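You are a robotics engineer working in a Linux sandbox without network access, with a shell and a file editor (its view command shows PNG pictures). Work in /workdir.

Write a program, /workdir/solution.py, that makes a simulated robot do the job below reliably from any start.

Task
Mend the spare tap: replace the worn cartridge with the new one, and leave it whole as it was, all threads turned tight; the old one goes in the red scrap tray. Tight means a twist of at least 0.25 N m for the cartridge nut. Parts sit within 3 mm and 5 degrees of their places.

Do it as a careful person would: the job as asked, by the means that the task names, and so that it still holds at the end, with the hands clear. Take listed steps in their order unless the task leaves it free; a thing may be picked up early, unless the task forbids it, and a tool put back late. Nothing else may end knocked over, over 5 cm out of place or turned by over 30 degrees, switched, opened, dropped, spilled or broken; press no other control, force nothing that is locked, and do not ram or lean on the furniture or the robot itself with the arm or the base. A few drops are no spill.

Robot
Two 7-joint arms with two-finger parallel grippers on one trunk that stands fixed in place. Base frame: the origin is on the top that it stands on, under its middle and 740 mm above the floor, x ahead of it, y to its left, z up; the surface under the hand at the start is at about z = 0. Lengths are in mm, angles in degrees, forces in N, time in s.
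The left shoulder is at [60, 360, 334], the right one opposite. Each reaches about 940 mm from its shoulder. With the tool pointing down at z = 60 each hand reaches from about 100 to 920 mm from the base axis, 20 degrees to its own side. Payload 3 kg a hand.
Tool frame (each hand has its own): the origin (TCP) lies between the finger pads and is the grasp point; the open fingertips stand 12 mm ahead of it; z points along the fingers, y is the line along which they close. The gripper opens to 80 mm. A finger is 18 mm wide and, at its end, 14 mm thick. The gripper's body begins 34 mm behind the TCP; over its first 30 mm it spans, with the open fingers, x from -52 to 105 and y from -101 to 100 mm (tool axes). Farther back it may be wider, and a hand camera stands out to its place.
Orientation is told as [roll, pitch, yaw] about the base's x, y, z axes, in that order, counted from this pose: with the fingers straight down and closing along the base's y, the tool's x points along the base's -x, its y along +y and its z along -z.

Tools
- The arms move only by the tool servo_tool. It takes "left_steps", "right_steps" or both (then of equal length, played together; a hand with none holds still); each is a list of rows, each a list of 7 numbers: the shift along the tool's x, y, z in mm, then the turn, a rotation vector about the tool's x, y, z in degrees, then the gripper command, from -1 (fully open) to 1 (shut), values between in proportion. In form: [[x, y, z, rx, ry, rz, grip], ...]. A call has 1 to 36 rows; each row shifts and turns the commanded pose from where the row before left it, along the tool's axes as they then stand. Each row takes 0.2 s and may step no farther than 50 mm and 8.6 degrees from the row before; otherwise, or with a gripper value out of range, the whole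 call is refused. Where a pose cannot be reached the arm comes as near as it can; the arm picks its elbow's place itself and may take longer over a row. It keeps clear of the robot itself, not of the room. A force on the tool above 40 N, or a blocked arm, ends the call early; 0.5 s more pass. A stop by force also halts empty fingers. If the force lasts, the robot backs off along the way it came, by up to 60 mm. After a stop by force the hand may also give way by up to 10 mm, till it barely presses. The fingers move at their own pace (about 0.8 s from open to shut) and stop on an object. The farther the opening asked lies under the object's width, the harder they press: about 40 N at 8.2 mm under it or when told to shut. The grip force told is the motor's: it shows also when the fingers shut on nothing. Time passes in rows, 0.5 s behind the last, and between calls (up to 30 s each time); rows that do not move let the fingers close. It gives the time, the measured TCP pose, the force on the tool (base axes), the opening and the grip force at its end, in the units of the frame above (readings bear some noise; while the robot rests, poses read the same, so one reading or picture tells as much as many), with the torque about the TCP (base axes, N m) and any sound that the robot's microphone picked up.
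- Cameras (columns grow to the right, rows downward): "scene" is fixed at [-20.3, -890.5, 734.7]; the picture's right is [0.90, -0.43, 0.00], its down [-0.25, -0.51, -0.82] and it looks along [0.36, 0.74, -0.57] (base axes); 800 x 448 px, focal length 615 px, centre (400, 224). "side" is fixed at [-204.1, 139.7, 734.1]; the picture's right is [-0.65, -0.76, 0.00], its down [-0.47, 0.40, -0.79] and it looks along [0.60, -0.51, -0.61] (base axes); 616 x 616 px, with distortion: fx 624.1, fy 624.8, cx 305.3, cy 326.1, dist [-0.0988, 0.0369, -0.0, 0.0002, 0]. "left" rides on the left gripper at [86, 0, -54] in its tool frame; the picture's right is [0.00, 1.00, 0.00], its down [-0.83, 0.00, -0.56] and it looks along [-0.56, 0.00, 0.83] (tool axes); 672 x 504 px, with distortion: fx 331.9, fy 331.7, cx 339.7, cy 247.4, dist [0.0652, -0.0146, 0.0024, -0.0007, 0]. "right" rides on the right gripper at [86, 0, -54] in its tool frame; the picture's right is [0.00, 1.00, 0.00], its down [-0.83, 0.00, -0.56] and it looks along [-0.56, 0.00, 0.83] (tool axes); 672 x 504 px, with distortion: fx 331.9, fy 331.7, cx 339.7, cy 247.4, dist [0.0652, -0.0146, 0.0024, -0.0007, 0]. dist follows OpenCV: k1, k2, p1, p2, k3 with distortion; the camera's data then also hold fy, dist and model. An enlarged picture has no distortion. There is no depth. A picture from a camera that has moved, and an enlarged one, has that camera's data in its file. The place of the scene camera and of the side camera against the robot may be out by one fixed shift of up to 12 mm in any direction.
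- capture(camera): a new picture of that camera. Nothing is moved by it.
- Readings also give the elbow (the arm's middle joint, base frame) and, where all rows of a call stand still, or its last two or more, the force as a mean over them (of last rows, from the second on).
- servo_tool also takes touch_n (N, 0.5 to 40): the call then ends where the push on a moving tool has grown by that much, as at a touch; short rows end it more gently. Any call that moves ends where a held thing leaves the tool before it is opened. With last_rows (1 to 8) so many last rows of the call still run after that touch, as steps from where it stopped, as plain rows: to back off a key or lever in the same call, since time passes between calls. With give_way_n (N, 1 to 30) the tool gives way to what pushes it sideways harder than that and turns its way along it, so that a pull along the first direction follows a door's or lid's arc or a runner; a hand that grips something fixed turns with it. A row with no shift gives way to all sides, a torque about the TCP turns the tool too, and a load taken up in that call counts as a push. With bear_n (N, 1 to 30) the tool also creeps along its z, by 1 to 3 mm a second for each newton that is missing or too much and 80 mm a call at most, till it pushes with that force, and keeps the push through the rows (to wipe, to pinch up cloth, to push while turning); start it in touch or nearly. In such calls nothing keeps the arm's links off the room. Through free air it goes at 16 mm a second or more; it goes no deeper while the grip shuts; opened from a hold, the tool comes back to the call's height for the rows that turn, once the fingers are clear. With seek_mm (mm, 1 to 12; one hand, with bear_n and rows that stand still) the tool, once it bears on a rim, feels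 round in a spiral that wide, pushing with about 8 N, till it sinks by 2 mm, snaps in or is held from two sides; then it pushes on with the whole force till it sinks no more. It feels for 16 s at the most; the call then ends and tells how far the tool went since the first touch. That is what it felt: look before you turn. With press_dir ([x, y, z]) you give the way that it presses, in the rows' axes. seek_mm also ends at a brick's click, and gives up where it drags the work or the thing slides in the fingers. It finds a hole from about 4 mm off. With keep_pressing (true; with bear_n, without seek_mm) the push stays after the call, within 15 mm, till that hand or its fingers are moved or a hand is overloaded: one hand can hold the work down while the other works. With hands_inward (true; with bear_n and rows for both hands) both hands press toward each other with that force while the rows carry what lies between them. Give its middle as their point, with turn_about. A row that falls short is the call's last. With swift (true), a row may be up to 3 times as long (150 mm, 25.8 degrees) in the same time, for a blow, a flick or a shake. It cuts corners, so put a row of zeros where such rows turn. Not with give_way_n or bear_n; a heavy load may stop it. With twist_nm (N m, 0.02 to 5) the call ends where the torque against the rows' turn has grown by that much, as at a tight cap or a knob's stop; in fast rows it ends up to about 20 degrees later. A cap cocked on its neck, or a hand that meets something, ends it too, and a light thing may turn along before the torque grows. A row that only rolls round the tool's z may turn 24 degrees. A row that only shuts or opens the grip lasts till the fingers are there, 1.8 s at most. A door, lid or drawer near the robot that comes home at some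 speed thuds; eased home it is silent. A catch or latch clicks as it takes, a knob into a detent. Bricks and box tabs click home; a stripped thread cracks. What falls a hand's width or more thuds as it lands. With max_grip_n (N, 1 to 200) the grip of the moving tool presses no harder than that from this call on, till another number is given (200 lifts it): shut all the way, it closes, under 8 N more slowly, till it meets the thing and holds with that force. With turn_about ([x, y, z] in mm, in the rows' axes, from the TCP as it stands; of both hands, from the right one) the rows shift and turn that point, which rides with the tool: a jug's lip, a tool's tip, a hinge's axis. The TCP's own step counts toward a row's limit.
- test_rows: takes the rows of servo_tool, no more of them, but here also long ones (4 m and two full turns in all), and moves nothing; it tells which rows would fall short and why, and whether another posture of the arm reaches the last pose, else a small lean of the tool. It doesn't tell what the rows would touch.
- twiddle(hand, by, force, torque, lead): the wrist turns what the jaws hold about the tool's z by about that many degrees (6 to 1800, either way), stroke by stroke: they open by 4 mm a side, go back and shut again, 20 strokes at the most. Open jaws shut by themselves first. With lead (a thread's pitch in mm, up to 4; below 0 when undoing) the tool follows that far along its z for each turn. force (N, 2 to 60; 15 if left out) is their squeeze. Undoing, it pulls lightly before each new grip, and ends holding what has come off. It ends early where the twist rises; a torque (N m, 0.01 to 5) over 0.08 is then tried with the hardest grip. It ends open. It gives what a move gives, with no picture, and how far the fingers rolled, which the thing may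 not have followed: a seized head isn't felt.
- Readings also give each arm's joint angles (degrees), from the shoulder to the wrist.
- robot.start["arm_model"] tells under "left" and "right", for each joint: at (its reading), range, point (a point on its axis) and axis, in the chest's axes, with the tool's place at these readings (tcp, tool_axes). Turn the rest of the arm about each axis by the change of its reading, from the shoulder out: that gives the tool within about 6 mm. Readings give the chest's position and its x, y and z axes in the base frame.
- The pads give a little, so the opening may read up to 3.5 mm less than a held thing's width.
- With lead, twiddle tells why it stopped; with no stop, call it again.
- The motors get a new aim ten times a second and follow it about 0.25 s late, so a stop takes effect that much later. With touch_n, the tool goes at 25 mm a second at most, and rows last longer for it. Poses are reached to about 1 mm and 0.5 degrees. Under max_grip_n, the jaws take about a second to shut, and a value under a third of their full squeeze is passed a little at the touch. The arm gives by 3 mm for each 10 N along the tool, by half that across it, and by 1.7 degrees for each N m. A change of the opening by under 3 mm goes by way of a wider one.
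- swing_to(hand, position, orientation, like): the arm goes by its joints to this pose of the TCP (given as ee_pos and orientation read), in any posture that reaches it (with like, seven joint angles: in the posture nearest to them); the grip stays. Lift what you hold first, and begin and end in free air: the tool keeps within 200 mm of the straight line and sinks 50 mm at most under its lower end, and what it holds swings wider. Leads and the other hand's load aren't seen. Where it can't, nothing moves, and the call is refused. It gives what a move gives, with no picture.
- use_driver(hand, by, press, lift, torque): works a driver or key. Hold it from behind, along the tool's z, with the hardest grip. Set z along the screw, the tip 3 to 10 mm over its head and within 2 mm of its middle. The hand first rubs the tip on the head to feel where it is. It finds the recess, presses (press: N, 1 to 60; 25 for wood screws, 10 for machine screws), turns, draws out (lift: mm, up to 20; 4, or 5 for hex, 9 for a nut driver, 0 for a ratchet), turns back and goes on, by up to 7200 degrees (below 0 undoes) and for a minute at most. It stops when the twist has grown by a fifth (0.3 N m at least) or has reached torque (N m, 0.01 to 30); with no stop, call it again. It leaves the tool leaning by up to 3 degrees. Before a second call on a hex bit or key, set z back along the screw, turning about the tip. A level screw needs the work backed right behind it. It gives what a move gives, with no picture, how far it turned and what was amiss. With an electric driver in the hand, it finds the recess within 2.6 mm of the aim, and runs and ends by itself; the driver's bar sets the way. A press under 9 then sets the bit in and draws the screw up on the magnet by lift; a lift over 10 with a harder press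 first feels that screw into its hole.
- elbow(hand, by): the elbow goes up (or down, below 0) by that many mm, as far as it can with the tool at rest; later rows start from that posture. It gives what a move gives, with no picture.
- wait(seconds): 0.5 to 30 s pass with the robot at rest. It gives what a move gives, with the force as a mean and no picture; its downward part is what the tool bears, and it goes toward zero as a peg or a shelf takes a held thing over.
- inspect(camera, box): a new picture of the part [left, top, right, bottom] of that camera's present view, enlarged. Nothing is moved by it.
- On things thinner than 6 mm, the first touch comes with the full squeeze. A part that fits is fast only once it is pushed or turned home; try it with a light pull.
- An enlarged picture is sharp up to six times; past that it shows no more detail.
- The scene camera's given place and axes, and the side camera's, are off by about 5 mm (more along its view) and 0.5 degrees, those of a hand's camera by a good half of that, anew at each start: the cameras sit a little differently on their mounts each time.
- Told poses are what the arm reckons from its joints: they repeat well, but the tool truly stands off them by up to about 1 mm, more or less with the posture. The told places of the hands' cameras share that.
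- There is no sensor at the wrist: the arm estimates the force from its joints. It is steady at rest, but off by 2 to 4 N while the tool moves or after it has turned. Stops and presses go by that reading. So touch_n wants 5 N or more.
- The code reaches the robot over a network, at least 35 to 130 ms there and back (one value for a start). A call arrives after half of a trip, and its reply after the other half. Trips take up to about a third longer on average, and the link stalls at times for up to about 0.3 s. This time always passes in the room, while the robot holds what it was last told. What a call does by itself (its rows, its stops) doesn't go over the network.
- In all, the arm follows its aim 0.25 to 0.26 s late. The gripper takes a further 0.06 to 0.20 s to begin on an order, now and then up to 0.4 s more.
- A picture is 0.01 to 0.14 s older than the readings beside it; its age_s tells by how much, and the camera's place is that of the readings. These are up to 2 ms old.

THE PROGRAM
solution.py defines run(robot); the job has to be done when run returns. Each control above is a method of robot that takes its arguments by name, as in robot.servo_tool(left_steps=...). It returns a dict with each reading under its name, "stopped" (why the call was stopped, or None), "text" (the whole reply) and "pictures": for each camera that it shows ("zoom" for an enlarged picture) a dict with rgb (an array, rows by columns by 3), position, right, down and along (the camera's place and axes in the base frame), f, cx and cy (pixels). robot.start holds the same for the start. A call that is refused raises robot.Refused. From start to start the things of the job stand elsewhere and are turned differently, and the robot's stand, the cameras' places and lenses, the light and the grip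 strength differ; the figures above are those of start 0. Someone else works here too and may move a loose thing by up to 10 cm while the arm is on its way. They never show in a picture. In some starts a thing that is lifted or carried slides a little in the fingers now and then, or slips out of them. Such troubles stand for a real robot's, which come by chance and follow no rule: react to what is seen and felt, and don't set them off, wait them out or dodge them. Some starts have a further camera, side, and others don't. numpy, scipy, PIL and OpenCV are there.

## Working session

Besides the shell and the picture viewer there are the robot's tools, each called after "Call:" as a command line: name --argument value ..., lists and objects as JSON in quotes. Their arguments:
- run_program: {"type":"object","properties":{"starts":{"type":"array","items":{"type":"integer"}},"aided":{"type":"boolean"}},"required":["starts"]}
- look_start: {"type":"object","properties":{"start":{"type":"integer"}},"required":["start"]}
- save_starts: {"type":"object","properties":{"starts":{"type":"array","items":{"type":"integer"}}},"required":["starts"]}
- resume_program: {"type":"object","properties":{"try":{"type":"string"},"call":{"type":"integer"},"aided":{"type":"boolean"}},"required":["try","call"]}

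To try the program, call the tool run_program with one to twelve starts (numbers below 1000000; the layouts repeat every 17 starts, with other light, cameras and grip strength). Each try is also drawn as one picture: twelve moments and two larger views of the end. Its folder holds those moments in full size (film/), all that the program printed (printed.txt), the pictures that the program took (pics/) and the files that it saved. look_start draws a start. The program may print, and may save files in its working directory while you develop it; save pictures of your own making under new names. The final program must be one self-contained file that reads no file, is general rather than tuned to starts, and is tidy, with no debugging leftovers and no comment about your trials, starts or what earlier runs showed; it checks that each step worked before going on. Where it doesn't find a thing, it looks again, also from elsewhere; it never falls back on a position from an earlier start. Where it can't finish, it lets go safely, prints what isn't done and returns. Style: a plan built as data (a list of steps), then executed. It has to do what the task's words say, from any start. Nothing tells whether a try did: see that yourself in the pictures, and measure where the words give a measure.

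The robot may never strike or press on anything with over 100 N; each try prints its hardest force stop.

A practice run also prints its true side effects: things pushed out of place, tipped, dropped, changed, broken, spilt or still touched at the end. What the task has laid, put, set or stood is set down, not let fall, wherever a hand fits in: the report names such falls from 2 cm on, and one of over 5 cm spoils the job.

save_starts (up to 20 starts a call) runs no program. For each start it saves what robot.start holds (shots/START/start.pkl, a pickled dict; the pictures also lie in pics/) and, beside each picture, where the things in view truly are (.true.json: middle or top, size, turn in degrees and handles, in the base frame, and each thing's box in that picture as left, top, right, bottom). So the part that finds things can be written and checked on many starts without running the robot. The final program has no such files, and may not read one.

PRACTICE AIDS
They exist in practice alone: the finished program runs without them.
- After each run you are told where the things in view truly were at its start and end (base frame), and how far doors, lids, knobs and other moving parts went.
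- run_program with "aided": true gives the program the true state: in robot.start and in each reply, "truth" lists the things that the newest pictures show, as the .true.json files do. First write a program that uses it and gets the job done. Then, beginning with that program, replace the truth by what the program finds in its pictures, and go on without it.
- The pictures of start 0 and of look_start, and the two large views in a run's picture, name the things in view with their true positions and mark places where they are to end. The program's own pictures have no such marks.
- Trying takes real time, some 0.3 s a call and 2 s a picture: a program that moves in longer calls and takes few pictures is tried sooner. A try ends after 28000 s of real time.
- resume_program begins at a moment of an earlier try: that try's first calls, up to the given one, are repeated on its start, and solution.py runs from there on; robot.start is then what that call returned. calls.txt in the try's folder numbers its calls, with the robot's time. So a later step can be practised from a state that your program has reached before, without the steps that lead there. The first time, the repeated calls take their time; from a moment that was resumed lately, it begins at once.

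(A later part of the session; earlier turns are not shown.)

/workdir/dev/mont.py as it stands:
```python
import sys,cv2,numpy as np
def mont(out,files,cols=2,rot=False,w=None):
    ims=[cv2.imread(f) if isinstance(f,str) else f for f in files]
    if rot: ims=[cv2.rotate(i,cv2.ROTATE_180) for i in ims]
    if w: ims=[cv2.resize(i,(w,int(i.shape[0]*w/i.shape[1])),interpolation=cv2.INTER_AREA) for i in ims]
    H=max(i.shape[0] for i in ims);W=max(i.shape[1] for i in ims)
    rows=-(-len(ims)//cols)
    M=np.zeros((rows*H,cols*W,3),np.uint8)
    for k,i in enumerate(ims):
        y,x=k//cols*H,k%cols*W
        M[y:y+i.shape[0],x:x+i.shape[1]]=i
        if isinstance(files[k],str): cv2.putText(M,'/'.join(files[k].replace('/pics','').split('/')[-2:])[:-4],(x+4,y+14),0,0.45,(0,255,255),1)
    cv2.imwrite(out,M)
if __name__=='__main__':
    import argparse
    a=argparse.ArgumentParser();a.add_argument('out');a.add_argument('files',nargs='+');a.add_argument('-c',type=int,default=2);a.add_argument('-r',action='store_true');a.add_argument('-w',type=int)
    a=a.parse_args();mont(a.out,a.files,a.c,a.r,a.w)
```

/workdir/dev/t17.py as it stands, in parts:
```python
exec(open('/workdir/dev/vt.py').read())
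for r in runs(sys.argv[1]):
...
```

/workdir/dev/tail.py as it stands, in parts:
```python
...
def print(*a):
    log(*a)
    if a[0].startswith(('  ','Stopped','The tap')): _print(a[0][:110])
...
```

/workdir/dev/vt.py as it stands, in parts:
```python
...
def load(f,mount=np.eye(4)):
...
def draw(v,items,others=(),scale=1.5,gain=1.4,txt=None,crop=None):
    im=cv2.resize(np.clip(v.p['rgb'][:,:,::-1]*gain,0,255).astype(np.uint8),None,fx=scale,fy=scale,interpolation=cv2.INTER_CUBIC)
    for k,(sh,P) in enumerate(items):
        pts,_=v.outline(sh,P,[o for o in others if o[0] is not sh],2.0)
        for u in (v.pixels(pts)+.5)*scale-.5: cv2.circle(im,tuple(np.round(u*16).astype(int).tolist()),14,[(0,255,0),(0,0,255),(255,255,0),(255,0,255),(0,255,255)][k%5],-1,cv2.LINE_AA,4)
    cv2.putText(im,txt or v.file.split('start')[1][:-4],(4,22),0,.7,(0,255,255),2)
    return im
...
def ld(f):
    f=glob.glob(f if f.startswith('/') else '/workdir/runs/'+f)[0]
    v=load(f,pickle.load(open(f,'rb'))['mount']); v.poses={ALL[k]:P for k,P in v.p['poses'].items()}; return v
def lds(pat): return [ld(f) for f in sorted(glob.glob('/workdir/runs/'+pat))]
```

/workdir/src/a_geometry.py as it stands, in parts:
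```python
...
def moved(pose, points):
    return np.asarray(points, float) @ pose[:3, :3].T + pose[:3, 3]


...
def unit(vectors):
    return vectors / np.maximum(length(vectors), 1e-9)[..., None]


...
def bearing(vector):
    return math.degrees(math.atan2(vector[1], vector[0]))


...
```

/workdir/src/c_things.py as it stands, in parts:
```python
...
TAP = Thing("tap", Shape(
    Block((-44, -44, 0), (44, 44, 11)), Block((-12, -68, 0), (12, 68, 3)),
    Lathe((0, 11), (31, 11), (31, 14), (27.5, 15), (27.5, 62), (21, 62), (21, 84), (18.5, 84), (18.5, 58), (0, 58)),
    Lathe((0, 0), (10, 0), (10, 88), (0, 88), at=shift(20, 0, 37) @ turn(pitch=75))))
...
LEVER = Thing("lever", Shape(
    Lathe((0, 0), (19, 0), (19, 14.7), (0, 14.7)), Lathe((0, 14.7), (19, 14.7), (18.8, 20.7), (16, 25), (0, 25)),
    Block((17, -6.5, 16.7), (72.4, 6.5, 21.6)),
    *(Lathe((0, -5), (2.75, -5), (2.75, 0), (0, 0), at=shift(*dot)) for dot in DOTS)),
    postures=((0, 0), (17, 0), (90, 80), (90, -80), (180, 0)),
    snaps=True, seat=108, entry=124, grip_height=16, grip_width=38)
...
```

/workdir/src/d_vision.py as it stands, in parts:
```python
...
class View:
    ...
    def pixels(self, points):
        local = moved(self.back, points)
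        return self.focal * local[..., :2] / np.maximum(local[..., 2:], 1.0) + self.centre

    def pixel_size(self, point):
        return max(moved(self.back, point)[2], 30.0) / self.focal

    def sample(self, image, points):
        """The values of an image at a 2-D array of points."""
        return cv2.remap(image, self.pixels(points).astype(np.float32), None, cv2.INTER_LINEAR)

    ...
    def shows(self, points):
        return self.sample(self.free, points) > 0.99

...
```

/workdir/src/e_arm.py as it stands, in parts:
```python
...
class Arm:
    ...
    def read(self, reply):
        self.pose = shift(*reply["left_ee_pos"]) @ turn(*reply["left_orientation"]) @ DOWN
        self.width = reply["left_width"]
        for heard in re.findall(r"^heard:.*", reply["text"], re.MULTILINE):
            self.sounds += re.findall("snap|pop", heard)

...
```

View /workdir/runs/024_start37/film.png

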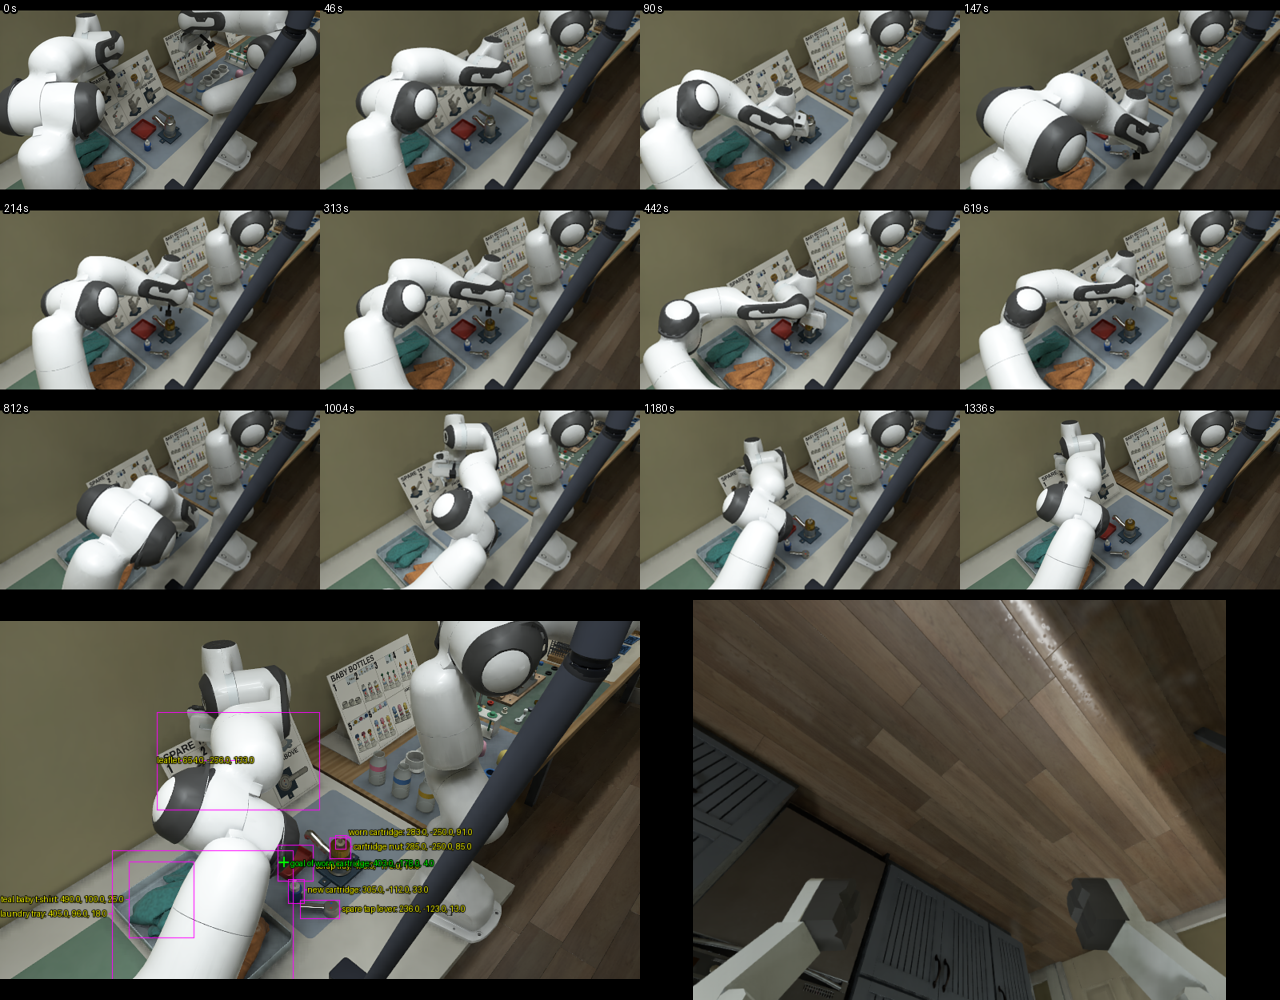

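```bash
cd /workdir && cat dev/vt.py; ls runs/024_start37 | head -60; ls runs/024_start37/film
```

```text
import glob,pickle,sys,time,types
CAST={}
src=''.join(open(f).read() for f in sorted(glob.glob('/workdir/src/[a-d]_*.py')))
exec(compile(src,'src','exec'))
sys.path.insert(0,'/workdir/dev')
from mont import mont
np.set_printoptions(precision=2,suppress=True,linewidth=180)
def load(f,mount=np.eye(4)):
    p=pickle.load(open(f,'rb')); ex=p.get('extra') or {}
    cam=types.SimpleNamespace(mount=mount,cast=p.get('cast'))
    v=View(cam,p,p['tool'],p.get('opening',ex.get('width',80) if 'hold' in p['tag'] else 80)); v.p=p; v.file=f
    if cam.cast is None:
        r=f.rsplit('/',1)[0]
        if r not in CAST:
            q=pickle.load(open(glob.glob(r+'/v000*')[0],'rb')); w=View(cam,q,q['tool'],80); CAST[r]=np.median(w.chroma[w.free==0],axis=0)
        cam.cast=CAST[r]
    v.truth={o['name']:o for o in p['truth'] or []}
    return v
def views(run,pat,mount=np.eye(4)): return [load(f,mount) for f in sorted(glob.glob(f'{run}/v*{pat}*.pkl'))]
def runs(p): return sorted(glob.glob('/workdir/runs/'+p),key=lambda r:(r.split('_start')[0],int(r.split('start')[1])))
def lever_from(dots): return shift(*dots.mean(axis=0)-DOTS.mean(axis=0))@turn(yaw=bearing(dots[0]-dots[1])-90)
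def draw(v,items,others=(),scale=1.5,gain=1.4,txt=None,crop=None):
    im=cv2.resize(np.clip(v.p['rgb'][:,:,::-1]*gain,0,255).astype(np.uint8),None,fx=scale,fy=scale,interpolation=cv2.INTER_CUBIC)
    for k,(sh,P) in enumerate(items):
        pts,_=v.outline(sh,P,[o for o in others if o[0] is not sh],2.0)
        for u in (v.pixels(pts)+.5)*scale-.5: cv2.circle(im,tuple(np.round(u*16).astype(int).tolist()),14,[(0,255,0),(0,0,255),(255,255,0),(255,0,255),(0,255,255)][k%5],-1,cv2.LINE_AA,4)
    cv2.putText(im,txt or v.file.split('start')[1][:-4],(4,22),0,.7,(0,255,255),2)
    return im
def ortho(v,frame,xs,ys,res=8,gain=1.5):
    gx,gy=np.meshgrid(np.arange(xs[0],xs[1],1/res),np.arange(ys[1],ys[0],-1/res))
    im=v.sample(np.clip(v.p['rgb'][:,:,::-1]*gain,0,255).astype(np.uint8),moved(frame,np.dstack([gx,gy,0*gx]))); ov=im.copy()
    for x in range(int(np.ceil(xs[0]/5)*5),xs[1],5): u=int((x-xs[0])*res); cv2.line(ov,(u,0),(u,9999),(255,255,0),1)
    for y in range(int(np.ceil(ys[0]/5)*5),ys[1],5): u=int((ys[1]-y)*res); cv2.line(ov,(0,u),(9999,u),(255,255,0),1)
    im=cv2.addWeighted(im,.82,ov,.18,0)
    for x in range(int(np.ceil(xs[0]/10)*10),xs[1],10): cv2.putText(im,str(x),(int((x-xs[0])*res)+1,im.shape[0]-4),0,.4,(0,255,255))
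    for y in range(int(np.ceil(ys[0]/10)*10),ys[1],10): cv2.putText(im,str(y),(1,int((ys[1]-y)*res)-1),0,.4,(0,255,255))
    return im
M=pickle.load(open('/workdir/dev/mounts.pkl','rb'))
NAMES={'new cartridge':NEW,'worn cartridge':WORN,'cartridge nut':NUT,'tap dome':DOME,'spare tap lever':LEVER,'scrap tray':TRAY}
BY={t.name.replace(' ','_'):t for t in NAMES.values()}
MID={NEW:(-1.5,0,33),WORN:(-1.5,0,33),NUT:(0,0,11.5),DOME:(0,0,22),LEVER:(27.6,0,12.6),TRAY:(0,0,12.5)}
def true_poses(v):
    out={}
    for o in v.p['truth'] or []:
        if o['name'] in NAMES:
            t=NAMES[o['name']]; P=shift(*o['centre'])@turn(yaw=o['yaw']+90)@shift(*-np.array(MID[t])); P[2,3]=o['foot_top_z'][0] if o['tilt']<3 else P[2,3]
            out[t]=P
    return out
def thing_of(v): return BY[v.file.split('/')[-1][:-4].split('_',2)[2]]
def scene(v,r,t): return [(TAP.shape,shift(z=-108)@M[r][1])]+[(k.shape,P) for k,P in true_poses(v).items() if k is not t]
def crop(im,v,P,sh,half,scale):
    c=(v.pixels(moved(P,sh.middle))*scale).astype(int); h=int(half/v.pixel_size(P[:3,3])*scale)
    big=cv2.copyMakeBorder(im,3*h,3*h,3*h,3*h,0); o=big[c[1]+2*h:c[1]+4*h,c[0]+2*h:c[0]+4*h]
    return cv2.resize(o,(600,600),interpolation=cv2.INTER_AREA) if o.size else np.zeros((600,600,3),np.uint8)
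def tile(v,sh,Ps,others=(),half=45,txt=''):
    sc=300/(half/v.pixel_size(Ps[0][:3,3]))
    im=crop(draw(v,[(sh,P) for P in Ps],others,scale=sc,gain=1.25,txt=' '),v,Ps[0],sh,half,sc)
    cv2.putText(im,v.file.split('start')[1][:-4]+' '+txt,(4,22),0,.7,(0,255,255),2); return im

FITS=[]
_bf=best_fit
def best_fit(*a):
    f=_bf(*a); FITS.append(f); return f
def colour_share(t,P,V): return np.concatenate([v.coloured_like(t)[v.patch(t.shape,P)*v.free>0] for v in V]).mean()
ALL={t.name:t for t in (TAP,TRAY,LEVER,DOME,NUT,WORN,NEW)}
def ld(f):
    f=glob.glob(f if f.startswith('/') else '/workdir/runs/'+f)[0]
    v=load(f,pickle.load(open(f,'rb'))['mount']); v.poses={ALL[k]:P for k,P in v.p['poses'].items()}; return v
def lds(pat): return [ld(f) for f in sorted(glob.glob('/workdir/runs/'+pat))]
calls.txt
clutter.npy
film
film.png
log.txt
pics
printed.txt
solution.py
v000_survey.pkl
v001_survey.pkl
v002_survey.pkl
v003_survey.pkl
v004_survey.pkl
v005_survey.pkl
v006_survey.pkl
v007_survey.pkl
v008_calib.pkl
v009_calib.pkl
v010_calib.pkl
v011_calib.pkl
v012_calib.pkl
v013_examine_new_cartridge.pkl
v014_examine_new_cartridge.pkl
v015_examine_new_cartridge.pkl
v016_bench.pkl
v017_confirm_lever.pkl
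v018_hold_lever.pkl
v019_confirm_lever.pkl
v020_bench.pkl
v021_confirm_dome.pkl
v022_examine_dome.pkl
v023_examine_dome.pkl
v024_examine_dome.pkl
v025_search_dome.pkl
v026_search_dome.pkl
v027_search_dome.pkl
v028_search_dome.pkl
v029_examine_dome.pkl
v030_examine_dome.pkl
v031_examine_dome.pkl
v032_examine_dome.pkl
v033_examine_dome.pkl
v034_examine_dome.pkl
v035_confirm_dome.pkl
v036_examine_dome.pkl
v037_examine_dome.pkl
v038_examine_dome.pkl
v039_search_dome.pkl
v040_search_dome.pkl
v041_search_dome.pkl
v042_search_dome.pkl
v043_examine_dome.pkl
v044_examine_dome.pkl
v045_examine_dome.pkl
v046_examine_dome.pkl
v047_examine_dome.pkl
v048_examine_dome.pkl
v049_confirm_dome.pkl
v050_examine_dome.pkl
v051_examine_dome.pkl
00_0s.png
01_46s.png
02_90s.png
03_147s.png
04_214s.png
05_313s.png
06_442s.png
07_619s.png
08_812s.png
09_1004s.png
10_1180s.png
11_1336s.png
```

```bash
cd /workdir && cat > dev/t18.py <<'E'
exec(open('/workdir/dev/vt.py').read())
# top-down mosaics of the survey views
ims=[]
for r in sys.argv[2:]:
    V=lds(r+'/v*survey*')
    xs,ys=np.meshgrid(np.arange(-150,700,1.25),np.arange(300,-700,-1.25))
    g=np.dstack([xs,ys,0*xs]); acc=[]
    for v in V:
        im=v.sample(v.p['rgb'][:,:,::-1].astype(np.float32),g); im[~v.shows(g)]=np.nan; acc.append(im)
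    im=np.clip(np.nan_to_num(np.nanmedian(acc,axis=0))*1.4,0,255).astype(np.uint8)
    for x in range(-100,700,100): u=int((x+150)/1.25); cv2.line(im,(u,0),(u,999),(255,255,0),1); cv2.putText(im,str(x),(u+2,12),0,.45,(0,255,255))
    for y in range(-600,300,100): u=int((300-y)/1.25); cv2.line(im,(0,u),(999,u),(255,255,0),1); cv2.putText(im,str(y),(2,u-2),0,.45,(0,255,255))
    cv2.circle(im,(int((60+150)/1.25),int((300-360)/1.25)),int(778/1.25),(0,0,255),1)
    cv2.putText(im,r,(200,40),0,.7,(0,255,255),2)
    ims.append(im)
cv2.imwrite(sys.argv[1],np.hstack(ims))
E
python3 dev/t18.py /workdir/dev/top1.png 024_start37 024_start47 2>&1 | grep -v Warn
```

```text
  im=np.clip(np.nan_to_num(np.nanmedian(acc,axis=0))*1.4,0,255).astype(np.uint8)
```

View /workdir/dev/top1.png

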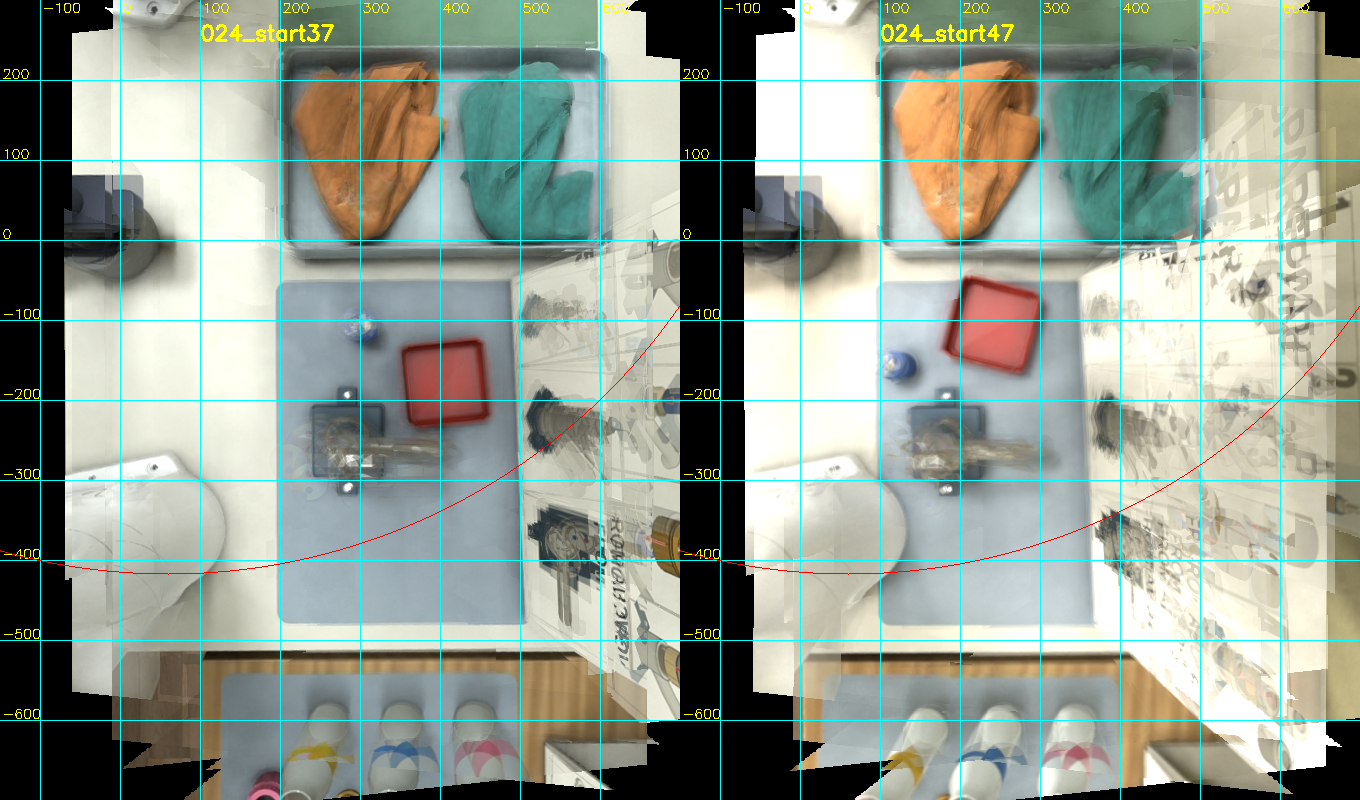

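```bash
cd /workdir && grep -l "left the tool" runs/*/log.txt; ls -d runs/* | wc -l; for r in 024_start40 024_start47 020_start23; do grep -n "\. move.*left the tool" -B3 runs/$r/log.txt | cut -c1-200; done; echo; grep -n "fell short" -B6 runs/024_start47/log.txt runs/024_start30/log.txt runs/024_start27/log.txt runs/024_start33/log.txt -h| cut -c1-330
```

```text
runs/020_start23/log.txt
runs/024_start18/log.txt
runs/024_start37/log.txt
runs/024_start40/log.txt
runs/024_start47/log.txt
59
289-      . move grasp 2  [166.4, -160.3, 81.2] [0.1, 0.3, -50.4] lag [-0.3, 0.0, -20.5] F [2.0, 0.0, -1.0] Tz -0.07 w 74.7 0.0 ['clock: 419.2']
290-      . feel grasp 13 {'touch_n': 9} [166.8, -160.9, 32.6] [0.1, 0.3, -50.3] lag [0.1, -0.4, -48.9] F [-2.0, 3.0, -2.0] Tz 0.15 w 74.7 0.2 ['clock: 422.4']
291-      . fingers shut_on 1  [166.8, -160.6, 32.4] [0.2, -0.1, -50.3] lag [-0.0, 0.1, 0.9] F [-1.0, 3.0, -2.0] Tz 0.1 w 55.2 27.3 ['clock: 423.9']
292:      . move pick_up 4  [167.1, -160.5, 62.1] [0.1, 0.0, -50.3] lag [0.3, 0.2, 30.6] F [-0.0, 1.0, -2.0] Tz -0.13 w 0.0 21.1 ['clock: 426.0', 'stopped in row 4 (left hand): the held thing left the
323-      . move grasp 2  [57.8, -121.0, 68.3] [0.0, 0.0, -10.2] lag [0.3, 0.1, -20.2] F [-1.0, 2.0, -7.0] Tz 0.27 w 69.0 0.1 ['clock: 467.1']
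324-      . feel grasp 13 {'touch_n': 9} [57.2, -121.0, 19.2] [0.0, -0.1, -10.2] lag [-0.2, -0.0, -49.3] F [-1.0, 2.0, 1.0] Tz -0.03 w 69.0 0.0 ['clock: 470.2']
325-      . fingers shut_on 1  [57.5, -121.4, 19.2] [-0.1, -0.1, -10.2] lag [0.2, -0.4, 0.7] F [1.0, 0.0, 1.0] Tz 0.02 w 48.7 36.4 ['clock: 471.9']
326:      . move pick_up 4  [57.7, -121.2, 49.6] [-0.1, -0.1, -10.1] lag [0.4, -0.2, 31.1] F [3.0, 1.0, 0.0] Tz -0.1 w 0.0 28.1 ['clock: 474.2', 'stopped in row 4 (left hand): the held thing left the 
166-      . feel grasp 13 {'touch_n': 9} [285.5, -199.4, 120.4] [0.0, 0.0, -86.2] lag [0.5, 0.6, -49.7] F [1.0, -1.0, 2.0] Tz 0.22 w 28.5 0.2 ['clock: 270.9']
167-      . fingers shut_on 1  [285.5, -199.4, 120.3] [0.0, 0.0, -86.2] lag [0.5, 0.6, 0.3] F [1.0, -1.0, 3.0] Tz 0.18 w 8.5 31.7 ['clock: 272.2']
168-      . move pick_up 5  [285.6, -199.7, 163.9] [0.0, 0.0, -86.2] lag [0.6, 0.3, 43.9] F [-0.0, -2.0, 0.0] Tz -0.07 w 8.5 31.6 ['clock: 273.9']
169:      . move go_to_first 9  [284.2, -56.6, 106.2] [-0.1, 0.0, -86.3] lag [-0.8, 143.4, -57.8] F [2.0, 0.0, 0.0] Tz -0.05 w 0.0 25.0 ['clock: 276.9', 'stopped in row 9 (left hand): the held thing l

483-      . move view_from 23  [295.1, -258.5, 361.2] [0.0, 27.9, -45.0] lag [110.3, -7.8, 198.4] F [-0.0, 2.0, -2.0] Tz 0.24 w 80.0 0.2 ['clock: 700.4']
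484-   picture 48 bench [([293.0, -362.0, 13.0], -140.0, 0)]
485-   tray [244.0, -106.0, 0.0] yaw 75.0 tilt 0.0
486-   still lever True 0.47
487-   still worn cartridge True 0.64
488-      . move go_to_first 36  [289.5, -283.0, 280.5] [0.0, 19.7, -95.2] lag [-5.8, -24.4, -81.2] F [0.0, 1.0, -2.0] Tz 0.16 w 80.0 0.1 ['clock: 705.8', 'left hand out of reach, approached as far as the arm can: row 15 (row 15: the arm would me']
489:  lever: the arm fell short of its aim
--
459-      . move view_from 23  [297.2, -258.6, 361.3] [-0.1, 28.1, -45.1] lag [112.3, -8.8, 198.3] F [1.0, 0.0, -4.0] Tz 0.04 w 79.9 0.1 ['clock: 684.1']
460-   picture 44 bench [([293.0, -361.0, 13.0], -140.0, 0)]
461-   tray [244.0, -104.0, 0.0] yaw 75.0 tilt 0.0
462-   still lever True 0.46
463-   still worn cartridge True 0.60
464-      . move go_to_first 36  [291.5, -279.6, 290.3] [0.1, 20.9, -88.8] lag [-5.6, -21.0, -71.3] F [0.0, -1.0, -3.0] Tz 0.1 w 79.9 0.0 ['clock: 688.7', 'left hand out of reach, approached as far as the arm can: row 14 (row 14: the arm would me']
465:  lever: the arm fell short of its aim
--
95-      . move let_go 5  [465.5, -140.0, 99.1] [0.1, -0.2, -29.9] lag [0.4, -0.0, 69.6] F [1.0, 1.0, -1.0] Tz -0.11 w 75.3 0.0 ['clock: 149.0']
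96-      . fingers let_go 1  [465.6, -140.0, 99.1] [0.1, -0.2, -29.9] lag [0.5, -0.1, -0.4] F [2.0, 1.0, -0.0] Tz -0.08 w 80.0 0.2 ['clock: 149.8']
97-   picture 23 confirm dome [([465.0, -141.0, 22.0], -120.0, 0)]
98-   locate dome OK [465.2, -140.9, 0.0] yaw -30.0 tilt 0.0 share 0.87 ev 122 0.1s
99-unscrew the cartridge nut
100-      . move view_from 14  [362.7, -229.9, 357.6] [0.0, 27.4, -44.6] lag [-102.4, -90.0, 258.1] F [0.0, -0.0, 1.0] Tz -0.01 w 80.0 0.1 ['clock: 153.2', 'left hand out of reach, approached as far as the arm can: row 13 (row 13: the arm is stret']
101:  cartridge nut: the arm fell short of its aim
--
331-      ? fails left hand would fall short: row 4, 5, 6, 7, 8, 9, 10 (row 4: the arm would meet the other arm; short by 18.0 mm and 10.0 degrees; no clear posture rea
332-      ? fails left hand would fall short: row 3, 4, 5, 6 (row 3: the arm would meet the other arm; short by 225.0 mm and 35.0 degrees; no clear posture reaches the 
333-      ? fails left hand would fall short: row 7, 8 (row 7: the arm would meet the robot's body; short by 35.0 mm and 0.0 degrees; no clear posture reaches the last 
334-      ? fails left hand would fall short: row 2, 3, 4, 5, 6 (row 2: the arm would meet the other arm; short by 77.0 mm and 18.0 degrees; no clear posture reaches th
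335-      ? fails left hand would fall short: row 5, 6, 7, 8 (row 5: the arm would meet the robot's body; short by 37.0 mm and 0.0 degrees; no clear posture reaches the
336-      . move go_to_first 19  [220.5, -226.4, 307.9] [0.0, 12.1, -52.1] lag [-40.5, 13.1, -54.1] F [1.0, -1.0, 0.0] Tz -0.1 w 79.6 0.0 ['clock: 453.9', 'left hand out of reach, approached as far as the arm can: row 7 (row 7: the arm would meet']
337:  new cartridge: the arm fell short of its aim
--
414-      ? fails left hand would fall short: row 8, 9 (row 8: the arm would meet the robot's body; short by 36.0 mm and 0.0 degrees; no clear posture reaches the last 
415-      . move go_to_first 21  [72.9, -180.6, 111.5] [0.2, -45.1, -77.3] lag [-47.4, 30.1, -23.4] F [0.0, 0.0, 1.0] Tz -0.3 w 79.6 0.1 ['clock: 552.7']
416-   picture 47 confirm new cartridge [([86.0, -229.0, 33.0], 58.0, 0)]
417-   locate new cartridge OK [85.1, -228.9, 0.0] yaw 155.9 tilt 0.0 share 0.90 ev 159 0.5s
418-      . fingers grasp 1  [73.0, -180.6, 111.4] [0.2, -45.1, -77.3] lag [-0.3, 0.0, -0.1] F [0.0, 0.0, 1.0] Tz -0.31 w 29.0 0.1 ['clock: 554.9']
419-      . move grasp 2  [72.7, -191.1, 101.2] [0.1, -45.1, -71.7] lag [-0.6, -10.5, -10.3] F [1.0, 1.0, 1.0] Tz -0.5 w 29.0 0.0 ['clock: 555.9', 'left hand out of reach, approached as far as the arm can: row 2 (row 2: the arm would meet']
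420:  new cartridge: the arm fell short of its aim
```

```bash
cd /workdir && grep -n "met something" -B9 runs/024_start27/log.txt | head -12 | cut -c1-330; echo; grep -n "screw_down" runs/024_start29/log.txt | head -22 | cut -c1-300
```

```text
348-   still lever True 0.64
349-   still worn cartridge True 0.67
350-      . move go_to_first 32  [430.7, -261.6, 83.6] [0.1, 14.7, -141.8] lag [-18.6, -54.5, -278.5] F [-0.0, 0.0, 1.0] Tz -0.11 w 80.0 0.1 ['clock: 510.3']
351-   picture 55 confirm lever [([465.0, -232.0, 13.0], -50.0, 0)]
352-   locate lever OK [444.8, -250.5, 0.0] yaw 38.9 tilt 0.0 share 0.80 ev 151 0.5s
353-      . fingers grasp 1  [430.6, -261.6, 83.4] [0.0, 14.7, -141.8] lag [0.0, 0.1, -0.2] F [-1.0, 1.0, 0.0] Tz -0.17 w 58.0 0.0 ['clock: 511.8']
354-      . move grasp 2  [434.7, -258.4, 64.1] [0.1, 15.2, -141.3] lag [4.1, 3.3, -19.5] F [-1.0, 0.0, -0.0] Tz -0.09 w 58.0 0.1 ['clock: 512.8']
355-      . feel grasp 13 {'touch_n': 9} [442.1, -253.7, 37.6] [0.4, 14.6, -141.4] lag [7.4, 4.8, -26.7] F [2.0, 3.0, 2.0] Tz -0.23 w 58.0 0.1 ['clock: 515.3', 'stopped in row 10 (left hand): the force on the tool changed by as much as was asked; the ']
356-      . feel grasp 6 {'touch_n': 9} [442.1, -253.8, 37.4] [0.2, 14.3, -141.3] lag [1.7, 0.2, 0.2] F [2.0, 1.0, 2.0] Tz 0.09 w 58.0 0.2 ['clock: 516.3', 'stopped in row 2 (left hand): the force on the tool changed by as much as was asked; the c']
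357:  lever: the fingers met something on the way to it
--
367-   locate lever OK [444.5, -250.2, -0.2] yaw 39.3 tilt 0.5 share 0.84 ev 469 10.8s

261:      . regrip_nut screw_down 4  [285.4, -150.3, 99.1] [-0.1, -0.1, -27.0] lag [0.9, -0.6, -0.0] F [0.0, -0.0, -1.0] Tz -0.14 w 60.9 0.0 ['clock: 427.4']
263:      . regrip_nut screw_down 1  [285.4, -150.3, 99.1] [-0.1, -0.2, -27.0] lag [0.1, 0.0, 0.0] F [1.0, -1.0, -1.0] Tz -0.21 w 60.9 0.1 ['clock: 429.1']
265:      . screw_down put_on_tap 11 {'twist_nm': 0.55} [284.9, -150.8, 98.9] [-0.1, -0.2, -80.3] lag [-0.3, -0.4, -0.1] F [-1.0, -0.0, 1.0] Tz 0.42 w 48.8 33.4 ['clock: 432.4', 'stopped in row 4 (left hand): the torque grew by the amount asked; the commanded pose is n']
266:      . regrip_nut screw_down 6  [285.3, -150.0, 98.6] [0.0, 0.2, -27.1] lag [0.4, 0.8, -0.3] F [-1.0, 0.0, 1.0] Tz 0.22 w 60.9 0.0 ['clock: 434.8']
268:      . regrip_nut screw_down 1  [285.3, -149.9, 98.5] [0.0, -0.3, -27.1] lag [0.0, 0.2, -0.1] F [-1.0, -0.0, 1.0] Tz 0.14 w 60.9 0.1 ['clock: 436.4']
270:      . screw_down put_on_tap 11 {'twist_nm': 0.55} [284.3, -150.8, 98.0] [0.1, -0.2, -124.2] lag [-0.9, -0.4, -0.7] F [-2.0, 1.0, -1.0] Tz 0.32 w 48.1 33.0 ['clock: 440.5', 'stopped in row 6 (left hand): the torque grew by the amount asked; the commanded pose is n']
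271:      . regrip_nut screw_down 8  [286.1, -150.1, 97.8] [0.0, -0.2, -26.5] lag [1.8, 0.7, -0.2] F [-1.0, 0.0, -0.0] Tz 0.06 w 61.0 0.1 ['clock: 442.9']
273:      . regrip_nut screw_down 1  [285.0, -150.9, 99.1] [-0.1, -0.1, -26.9] lag [-0.3, -0.8, 1.2] F [-1.0, -1.0, -2.0] Tz 0.06 w 61.0 0.1 ['clock: 444.5']
275:      . screw_down put_on_tap 11 {'twist_nm': 0.55} [284.6, -150.6, 98.4] [0.0, 0.0, -134.9] lag [-0.6, -0.2, 0.2] F [0.0, 1.0, 0.0] Tz 0.59 w 48.6 33.1 ['clock: 448.7', 'stopped in row 7 (left hand): the torque grew by the amount asked; the commanded pose is n']
313:      . regrip_nut screw_down 4  [284.9, -151.1, 99.1] [-0.2, -0.1, -26.9] lag [1.1, -2.3, 0.4] F [1.0, -0.0, -1.0] Tz 0.1 w 60.9 0.1 ['clock: 507.1']
315:      . regrip_nut screw_down 1  [285.3, -150.2, 98.2] [0.3, -0.1, -26.9] lag [0.2, 0.6, -0.9] F [1.0, -0.0, 0.0] Tz 0.23 w 60.9 0.1 ['clock: 508.8']
317:      . screw_down put_on_tap 11 {'twist_nm': 0.55} [284.7, -150.6, 98.9] [0.3, 0.1, -101.4] lag [-0.5, -0.2, -0.1] F [-1.0, 2.0, 1.0] Tz 0.77 w 48.8 32.5 ['clock: 512.2', 'stopped in row 5 (left hand): the torque grew by the amount asked; the commanded pose is n']
318:      . regrip_nut screw_down 7  [285.2, -150.5, 99.2] [-0.2, 0.1, -27.1] lag [0.5, 0.1, 0.3] F [-0.0, -0.0, 0.0] Tz 0.05 w 60.9 0.1 ['clock: 514.4']
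320:      . regrip_nut screw_down 1  [285.2, -150.7, 97.7] [-0.1, 0.1, -27.0] lag [-0.0, -0.2, -1.4] F [-0.0, 0.0, -0.0] Tz 0.19 w 60.9 0.1 ['clock: 516.1']
322:      . screw_down put_on_tap 11 {'twist_nm': 0.55} [284.3, -150.4, 97.2] [0.0, 0.2, -148.6] lag [-0.9, -0.0, -1.4] F [0.0, 2.0, 0.0] Tz 0.46 w 48.5 33.1 ['clock: 520.4', 'stopped in row 7 (left hand): the torque grew by the amount asked; the commanded pose is n']
323:      . regrip_nut screw_down 9  [285.7, -150.2, 98.3] [-0.2, 0.0, -26.5] lag [1.4, 0.2, 1.1] F [1.0, 0.0, 0.0] Tz -0.04 w 61.4 0.0 ['clock: 523.0']
325:      . regrip_nut screw_down 1  [285.5, -150.2, 98.0] [-0.1, 0.1, -27.0] lag [0.0, 0.0, 0.0] F [0.0, 0.0, 0.0] Tz 0.0 w 61.4 0.1 ['clock: 524.6']
327:      . screw_down put_on_tap 11 {'twist_nm': 0.55} [284.3, -150.4, 97.2] [-0.2, 0.1, -150.5] lag [-0.9, -0.0, -0.7] F [1.0, 0.0, -1.0] Tz 0.54 w 48.6 33.2 ['clock: 529.2', 'stopped in row 8 (left hand): the torque grew by the amount asked; the commanded pose is n']
365:      . regrip_nut screw_down 4  [284.7, -150.5, 98.9] [-0.1, 0.3, -27.1] lag [0.7, -0.3, 0.5] F [-1.0, 0.0, -0.0] Tz -0.08 w 60.5 0.0 ['clock: 588.8']
367:      . regrip_nut screw_down 1  [284.6, -150.6, 98.9] [0.0, -0.2, -27.1] lag [-0.4, -0.2, -0.0] F [-1.0, 1.0, -1.0] Tz -0.11 w 60.5 0.1 ['clock: 590.5']
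369:      . screw_down put_on_tap 11 {'twist_nm': 0.55} [284.5, -149.3, 97.5] [0.0, 0.1, 112.9] lag [-0.7, 1.1, -1.5] F [-2.0, 7.0, 1.0] Tz 0.33 w 48.5 33.2 ['clock: 596.4']
370:      . regrip_nut screw_down 13  [285.3, -150.6, 98.4] [-0.1, 0.0, -26.3] lag [0.1, -0.2, 0.6] F [0.0, 0.0, 0.0] Tz -0.21 w 60.5 0.0 ['clock: 600.3']
```

```bash
cd /workdir && cat > dev/t19.py <<'E'
exec(open('/workdir/dev/vt.py').read())
ims=[]
for r in sys.argv[2:]:
    V=lds(r+'/v*survey*'); C=np.load(f'/workdir/runs/{r}/clutter.npy')
    s=1.6
    xs,ys=np.meshgrid(np.arange(-50,750,s),np.arange(250,-700,-s))
    g=np.dstack([xs,ys,0*xs]); acc=[]
    for v in V:
        im=v.sample(v.p['rgb'][:,:,::-1].astype(np.float32),g); im[~v.shows(g)]=np.nan; acc.append(im)
    im=np.clip(np.nan_to_num(np.nanmedian(acc,axis=0))*1.0,0,255).astype(np.uint8)
    for x in range(0,700,100): u=int((x+50)/s); cv2.line(im,(u,0),(u,999),(255,255,0),1); cv2.putText(im,str(x),(u+2,12),0,.45,(0,255,255))
    for y in range(-600,300,100): u=int((250-y)/s); cv2.line(im,(0,u),(999,u),(255,255,0),1); cv2.putText(im,str(y),(2,u-2),0,.45,(0,255,255))
    col=cv2.applyColorMap(np.clip((C[:,2]+20)*255/300,0,255).astype(np.uint8),cv2.COLORMAP_JET)[:,0]
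    for p,c in zip(C,col): cv2.circle(im,(int((p[0]+50)/s),int((250-p[1])/s)),1,c.tolist(),-1)
    side=np.zeros((220,im.shape[1],3),np.uint8)
    for p,c in zip(C,col): cv2.circle(side,(int((p[0]+50)/s),int((310-p[2])/s)),1,c.tolist(),-1)
    cv2.line(side,(0,int(310/s)),(999,int(310/s)),(255,255,255),1)
    cv2.putText(im,r,(200,40),0,.7,(0,255,255),2)
    ims.append(np.vstack([im,side]))
cv2.imwrite(sys.argv[1],np.hstack(ims))
E
python3 dev/t19.py /workdir/dev/top2.png 024_start27 024_start47 024_start18 2>&1 | grep -v -i "Warn\|nanmed"; cat > dev/t20.py <<'E'
exec(open('/workdir/dev/vt.py').read())
v=ld('024_start27/v055*'); w=ld('024_start27/v054*')
mont('/workdir/dev/m20.png',[draw(v,[(LEVER.shape,v.poses[LEVER])],scale=1),draw(w,[],scale=1)],2)
E
python3 dev/t20.py; ls runs/024_start27/film
```

```text
00_0s.png
01_47s.png
02_91s.png
03_136s.png
04_194s.png
05_279s.png
06_344s.png
07_481s.png
08_676s.png
09_843s.png
10_996s.png
11_1139s.png
```

View /workdir/dev/top2.png

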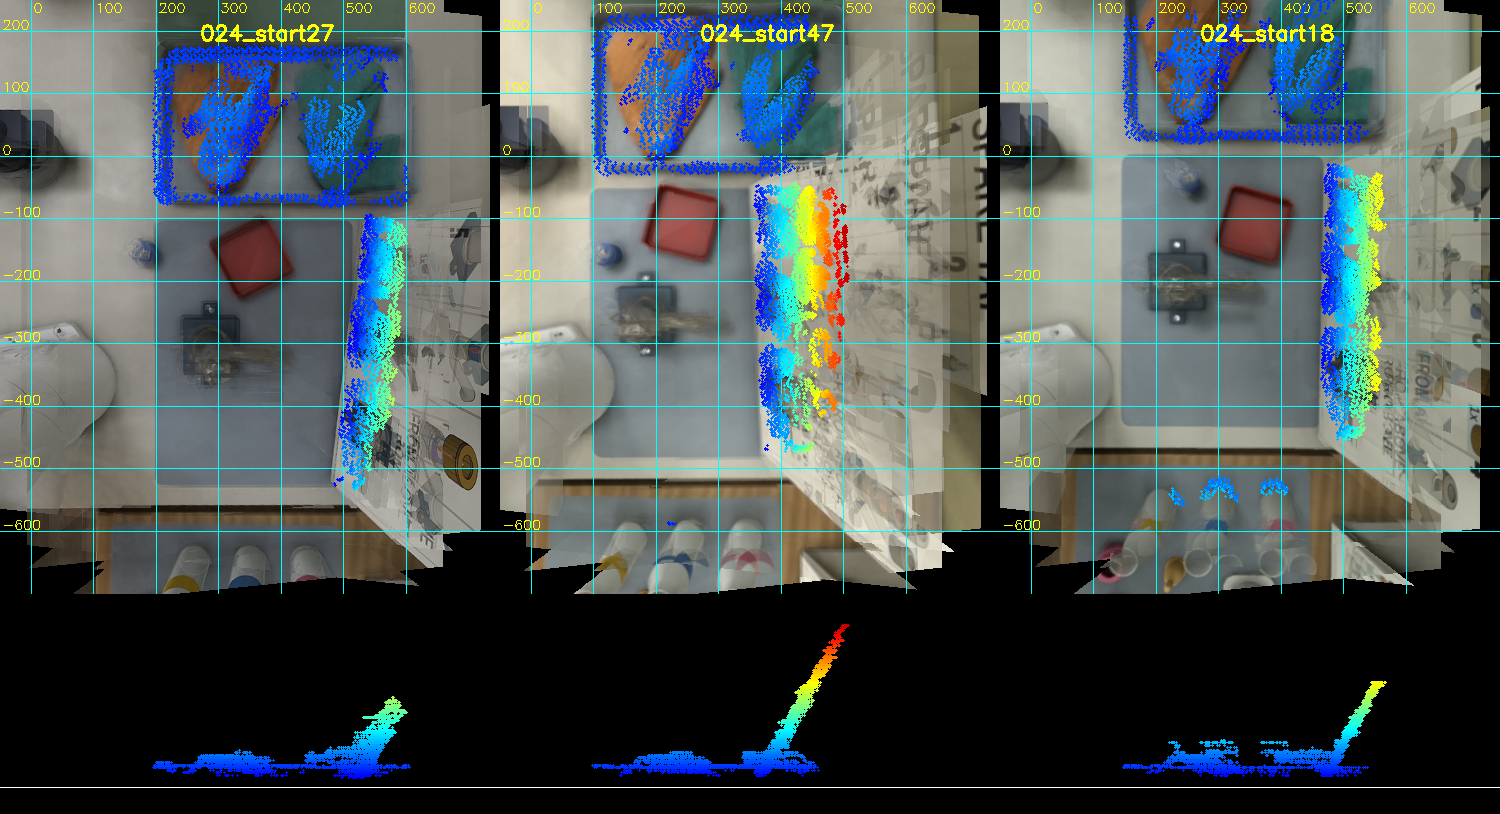

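View /workdir/runs/024_start27/film.png

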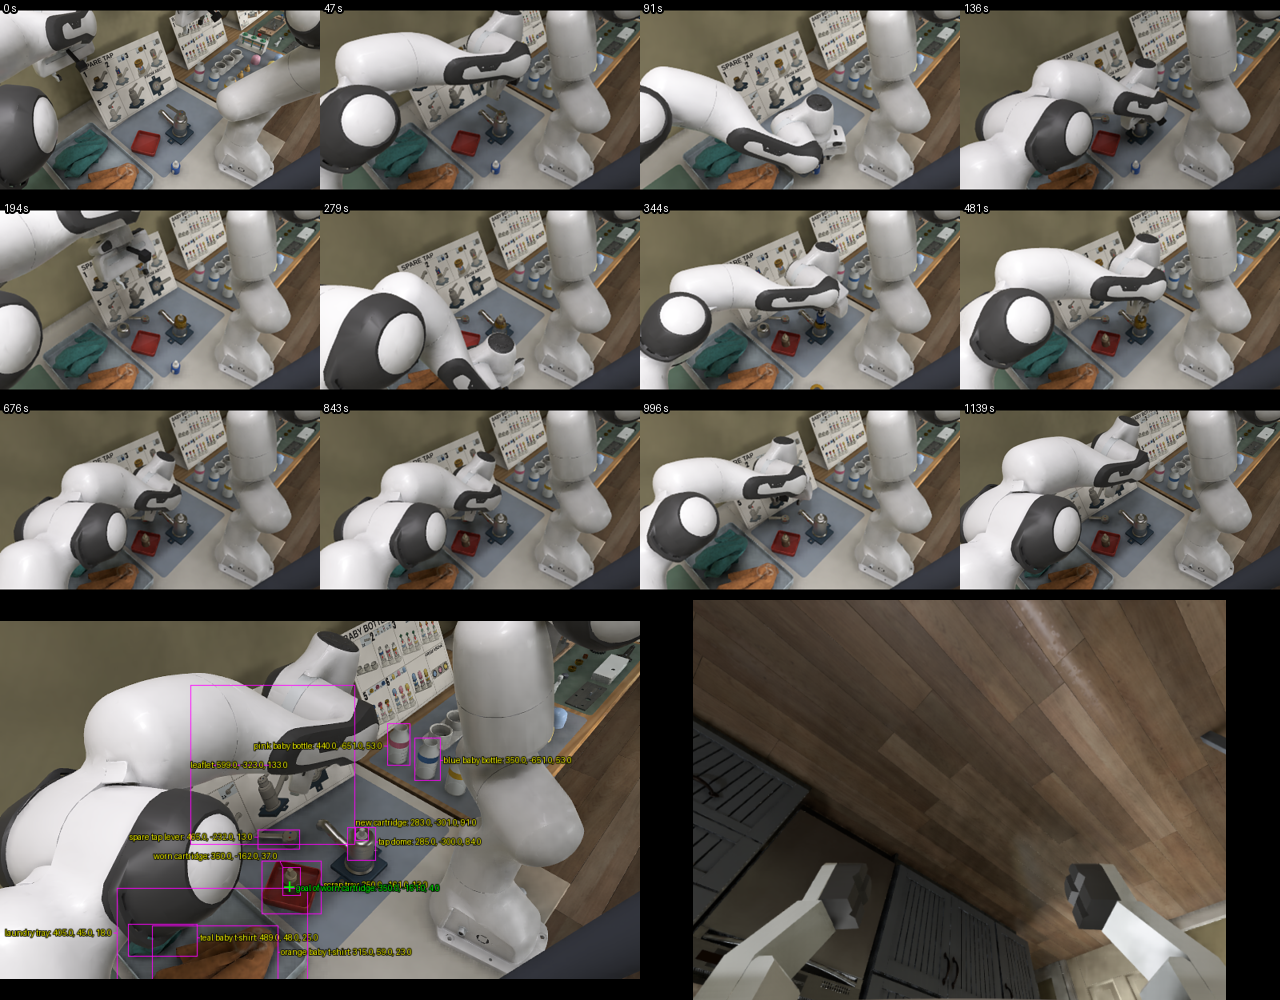

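```bash
cd /workdir && cat > dev/t20.py <<'E'
exec(open('/workdir/dev/vt.py').read())
ims=[]
for v in lds('024_start27/v*')[:60]+lds('024_start36/v*')+lds('024_start47/v0[45]*'):
    if TAP not in v.poses or 'calib' in v.file: continue
    P=v.poses[TAP]; tip=moved(P,(105,0,60))
    if v.shows(moved(P,[[(125,0,70),(90,0,40),(105,20,60),(105,-20,60)]])).all() and v.pixel_size(tip)<0.42:
        el=math.degrees(math.asin(unit(v.eye-tip)[2]))
        sc=200/(35/v.pixel_size(tip)); im=draw(v,[(TAP.shape,P)],scale=sc,txt=' ')
        c=(v.pixels(tip)*sc).astype(int); big=cv2.copyMakeBorder(im,200,200,200,200,0); o=big[c[1]:c[1]+400,c[0]:c[0]+400].copy()
        cv2.putText(o,v.file.split('start')[1][:12]+' el%.0f az%.0f'%(el,bearing(v.eye-tip)),(4,22),0,.7,(0,255,255),2); ims.append((el,o))
ims.sort(key=lambda e:e[0]); print(len(ims))
mont('/workdir/dev/m20.png',[o for _,o in ims[:5]+ims[-3:]],4)
E
python3 dev/t20.py
```

```text
14
```

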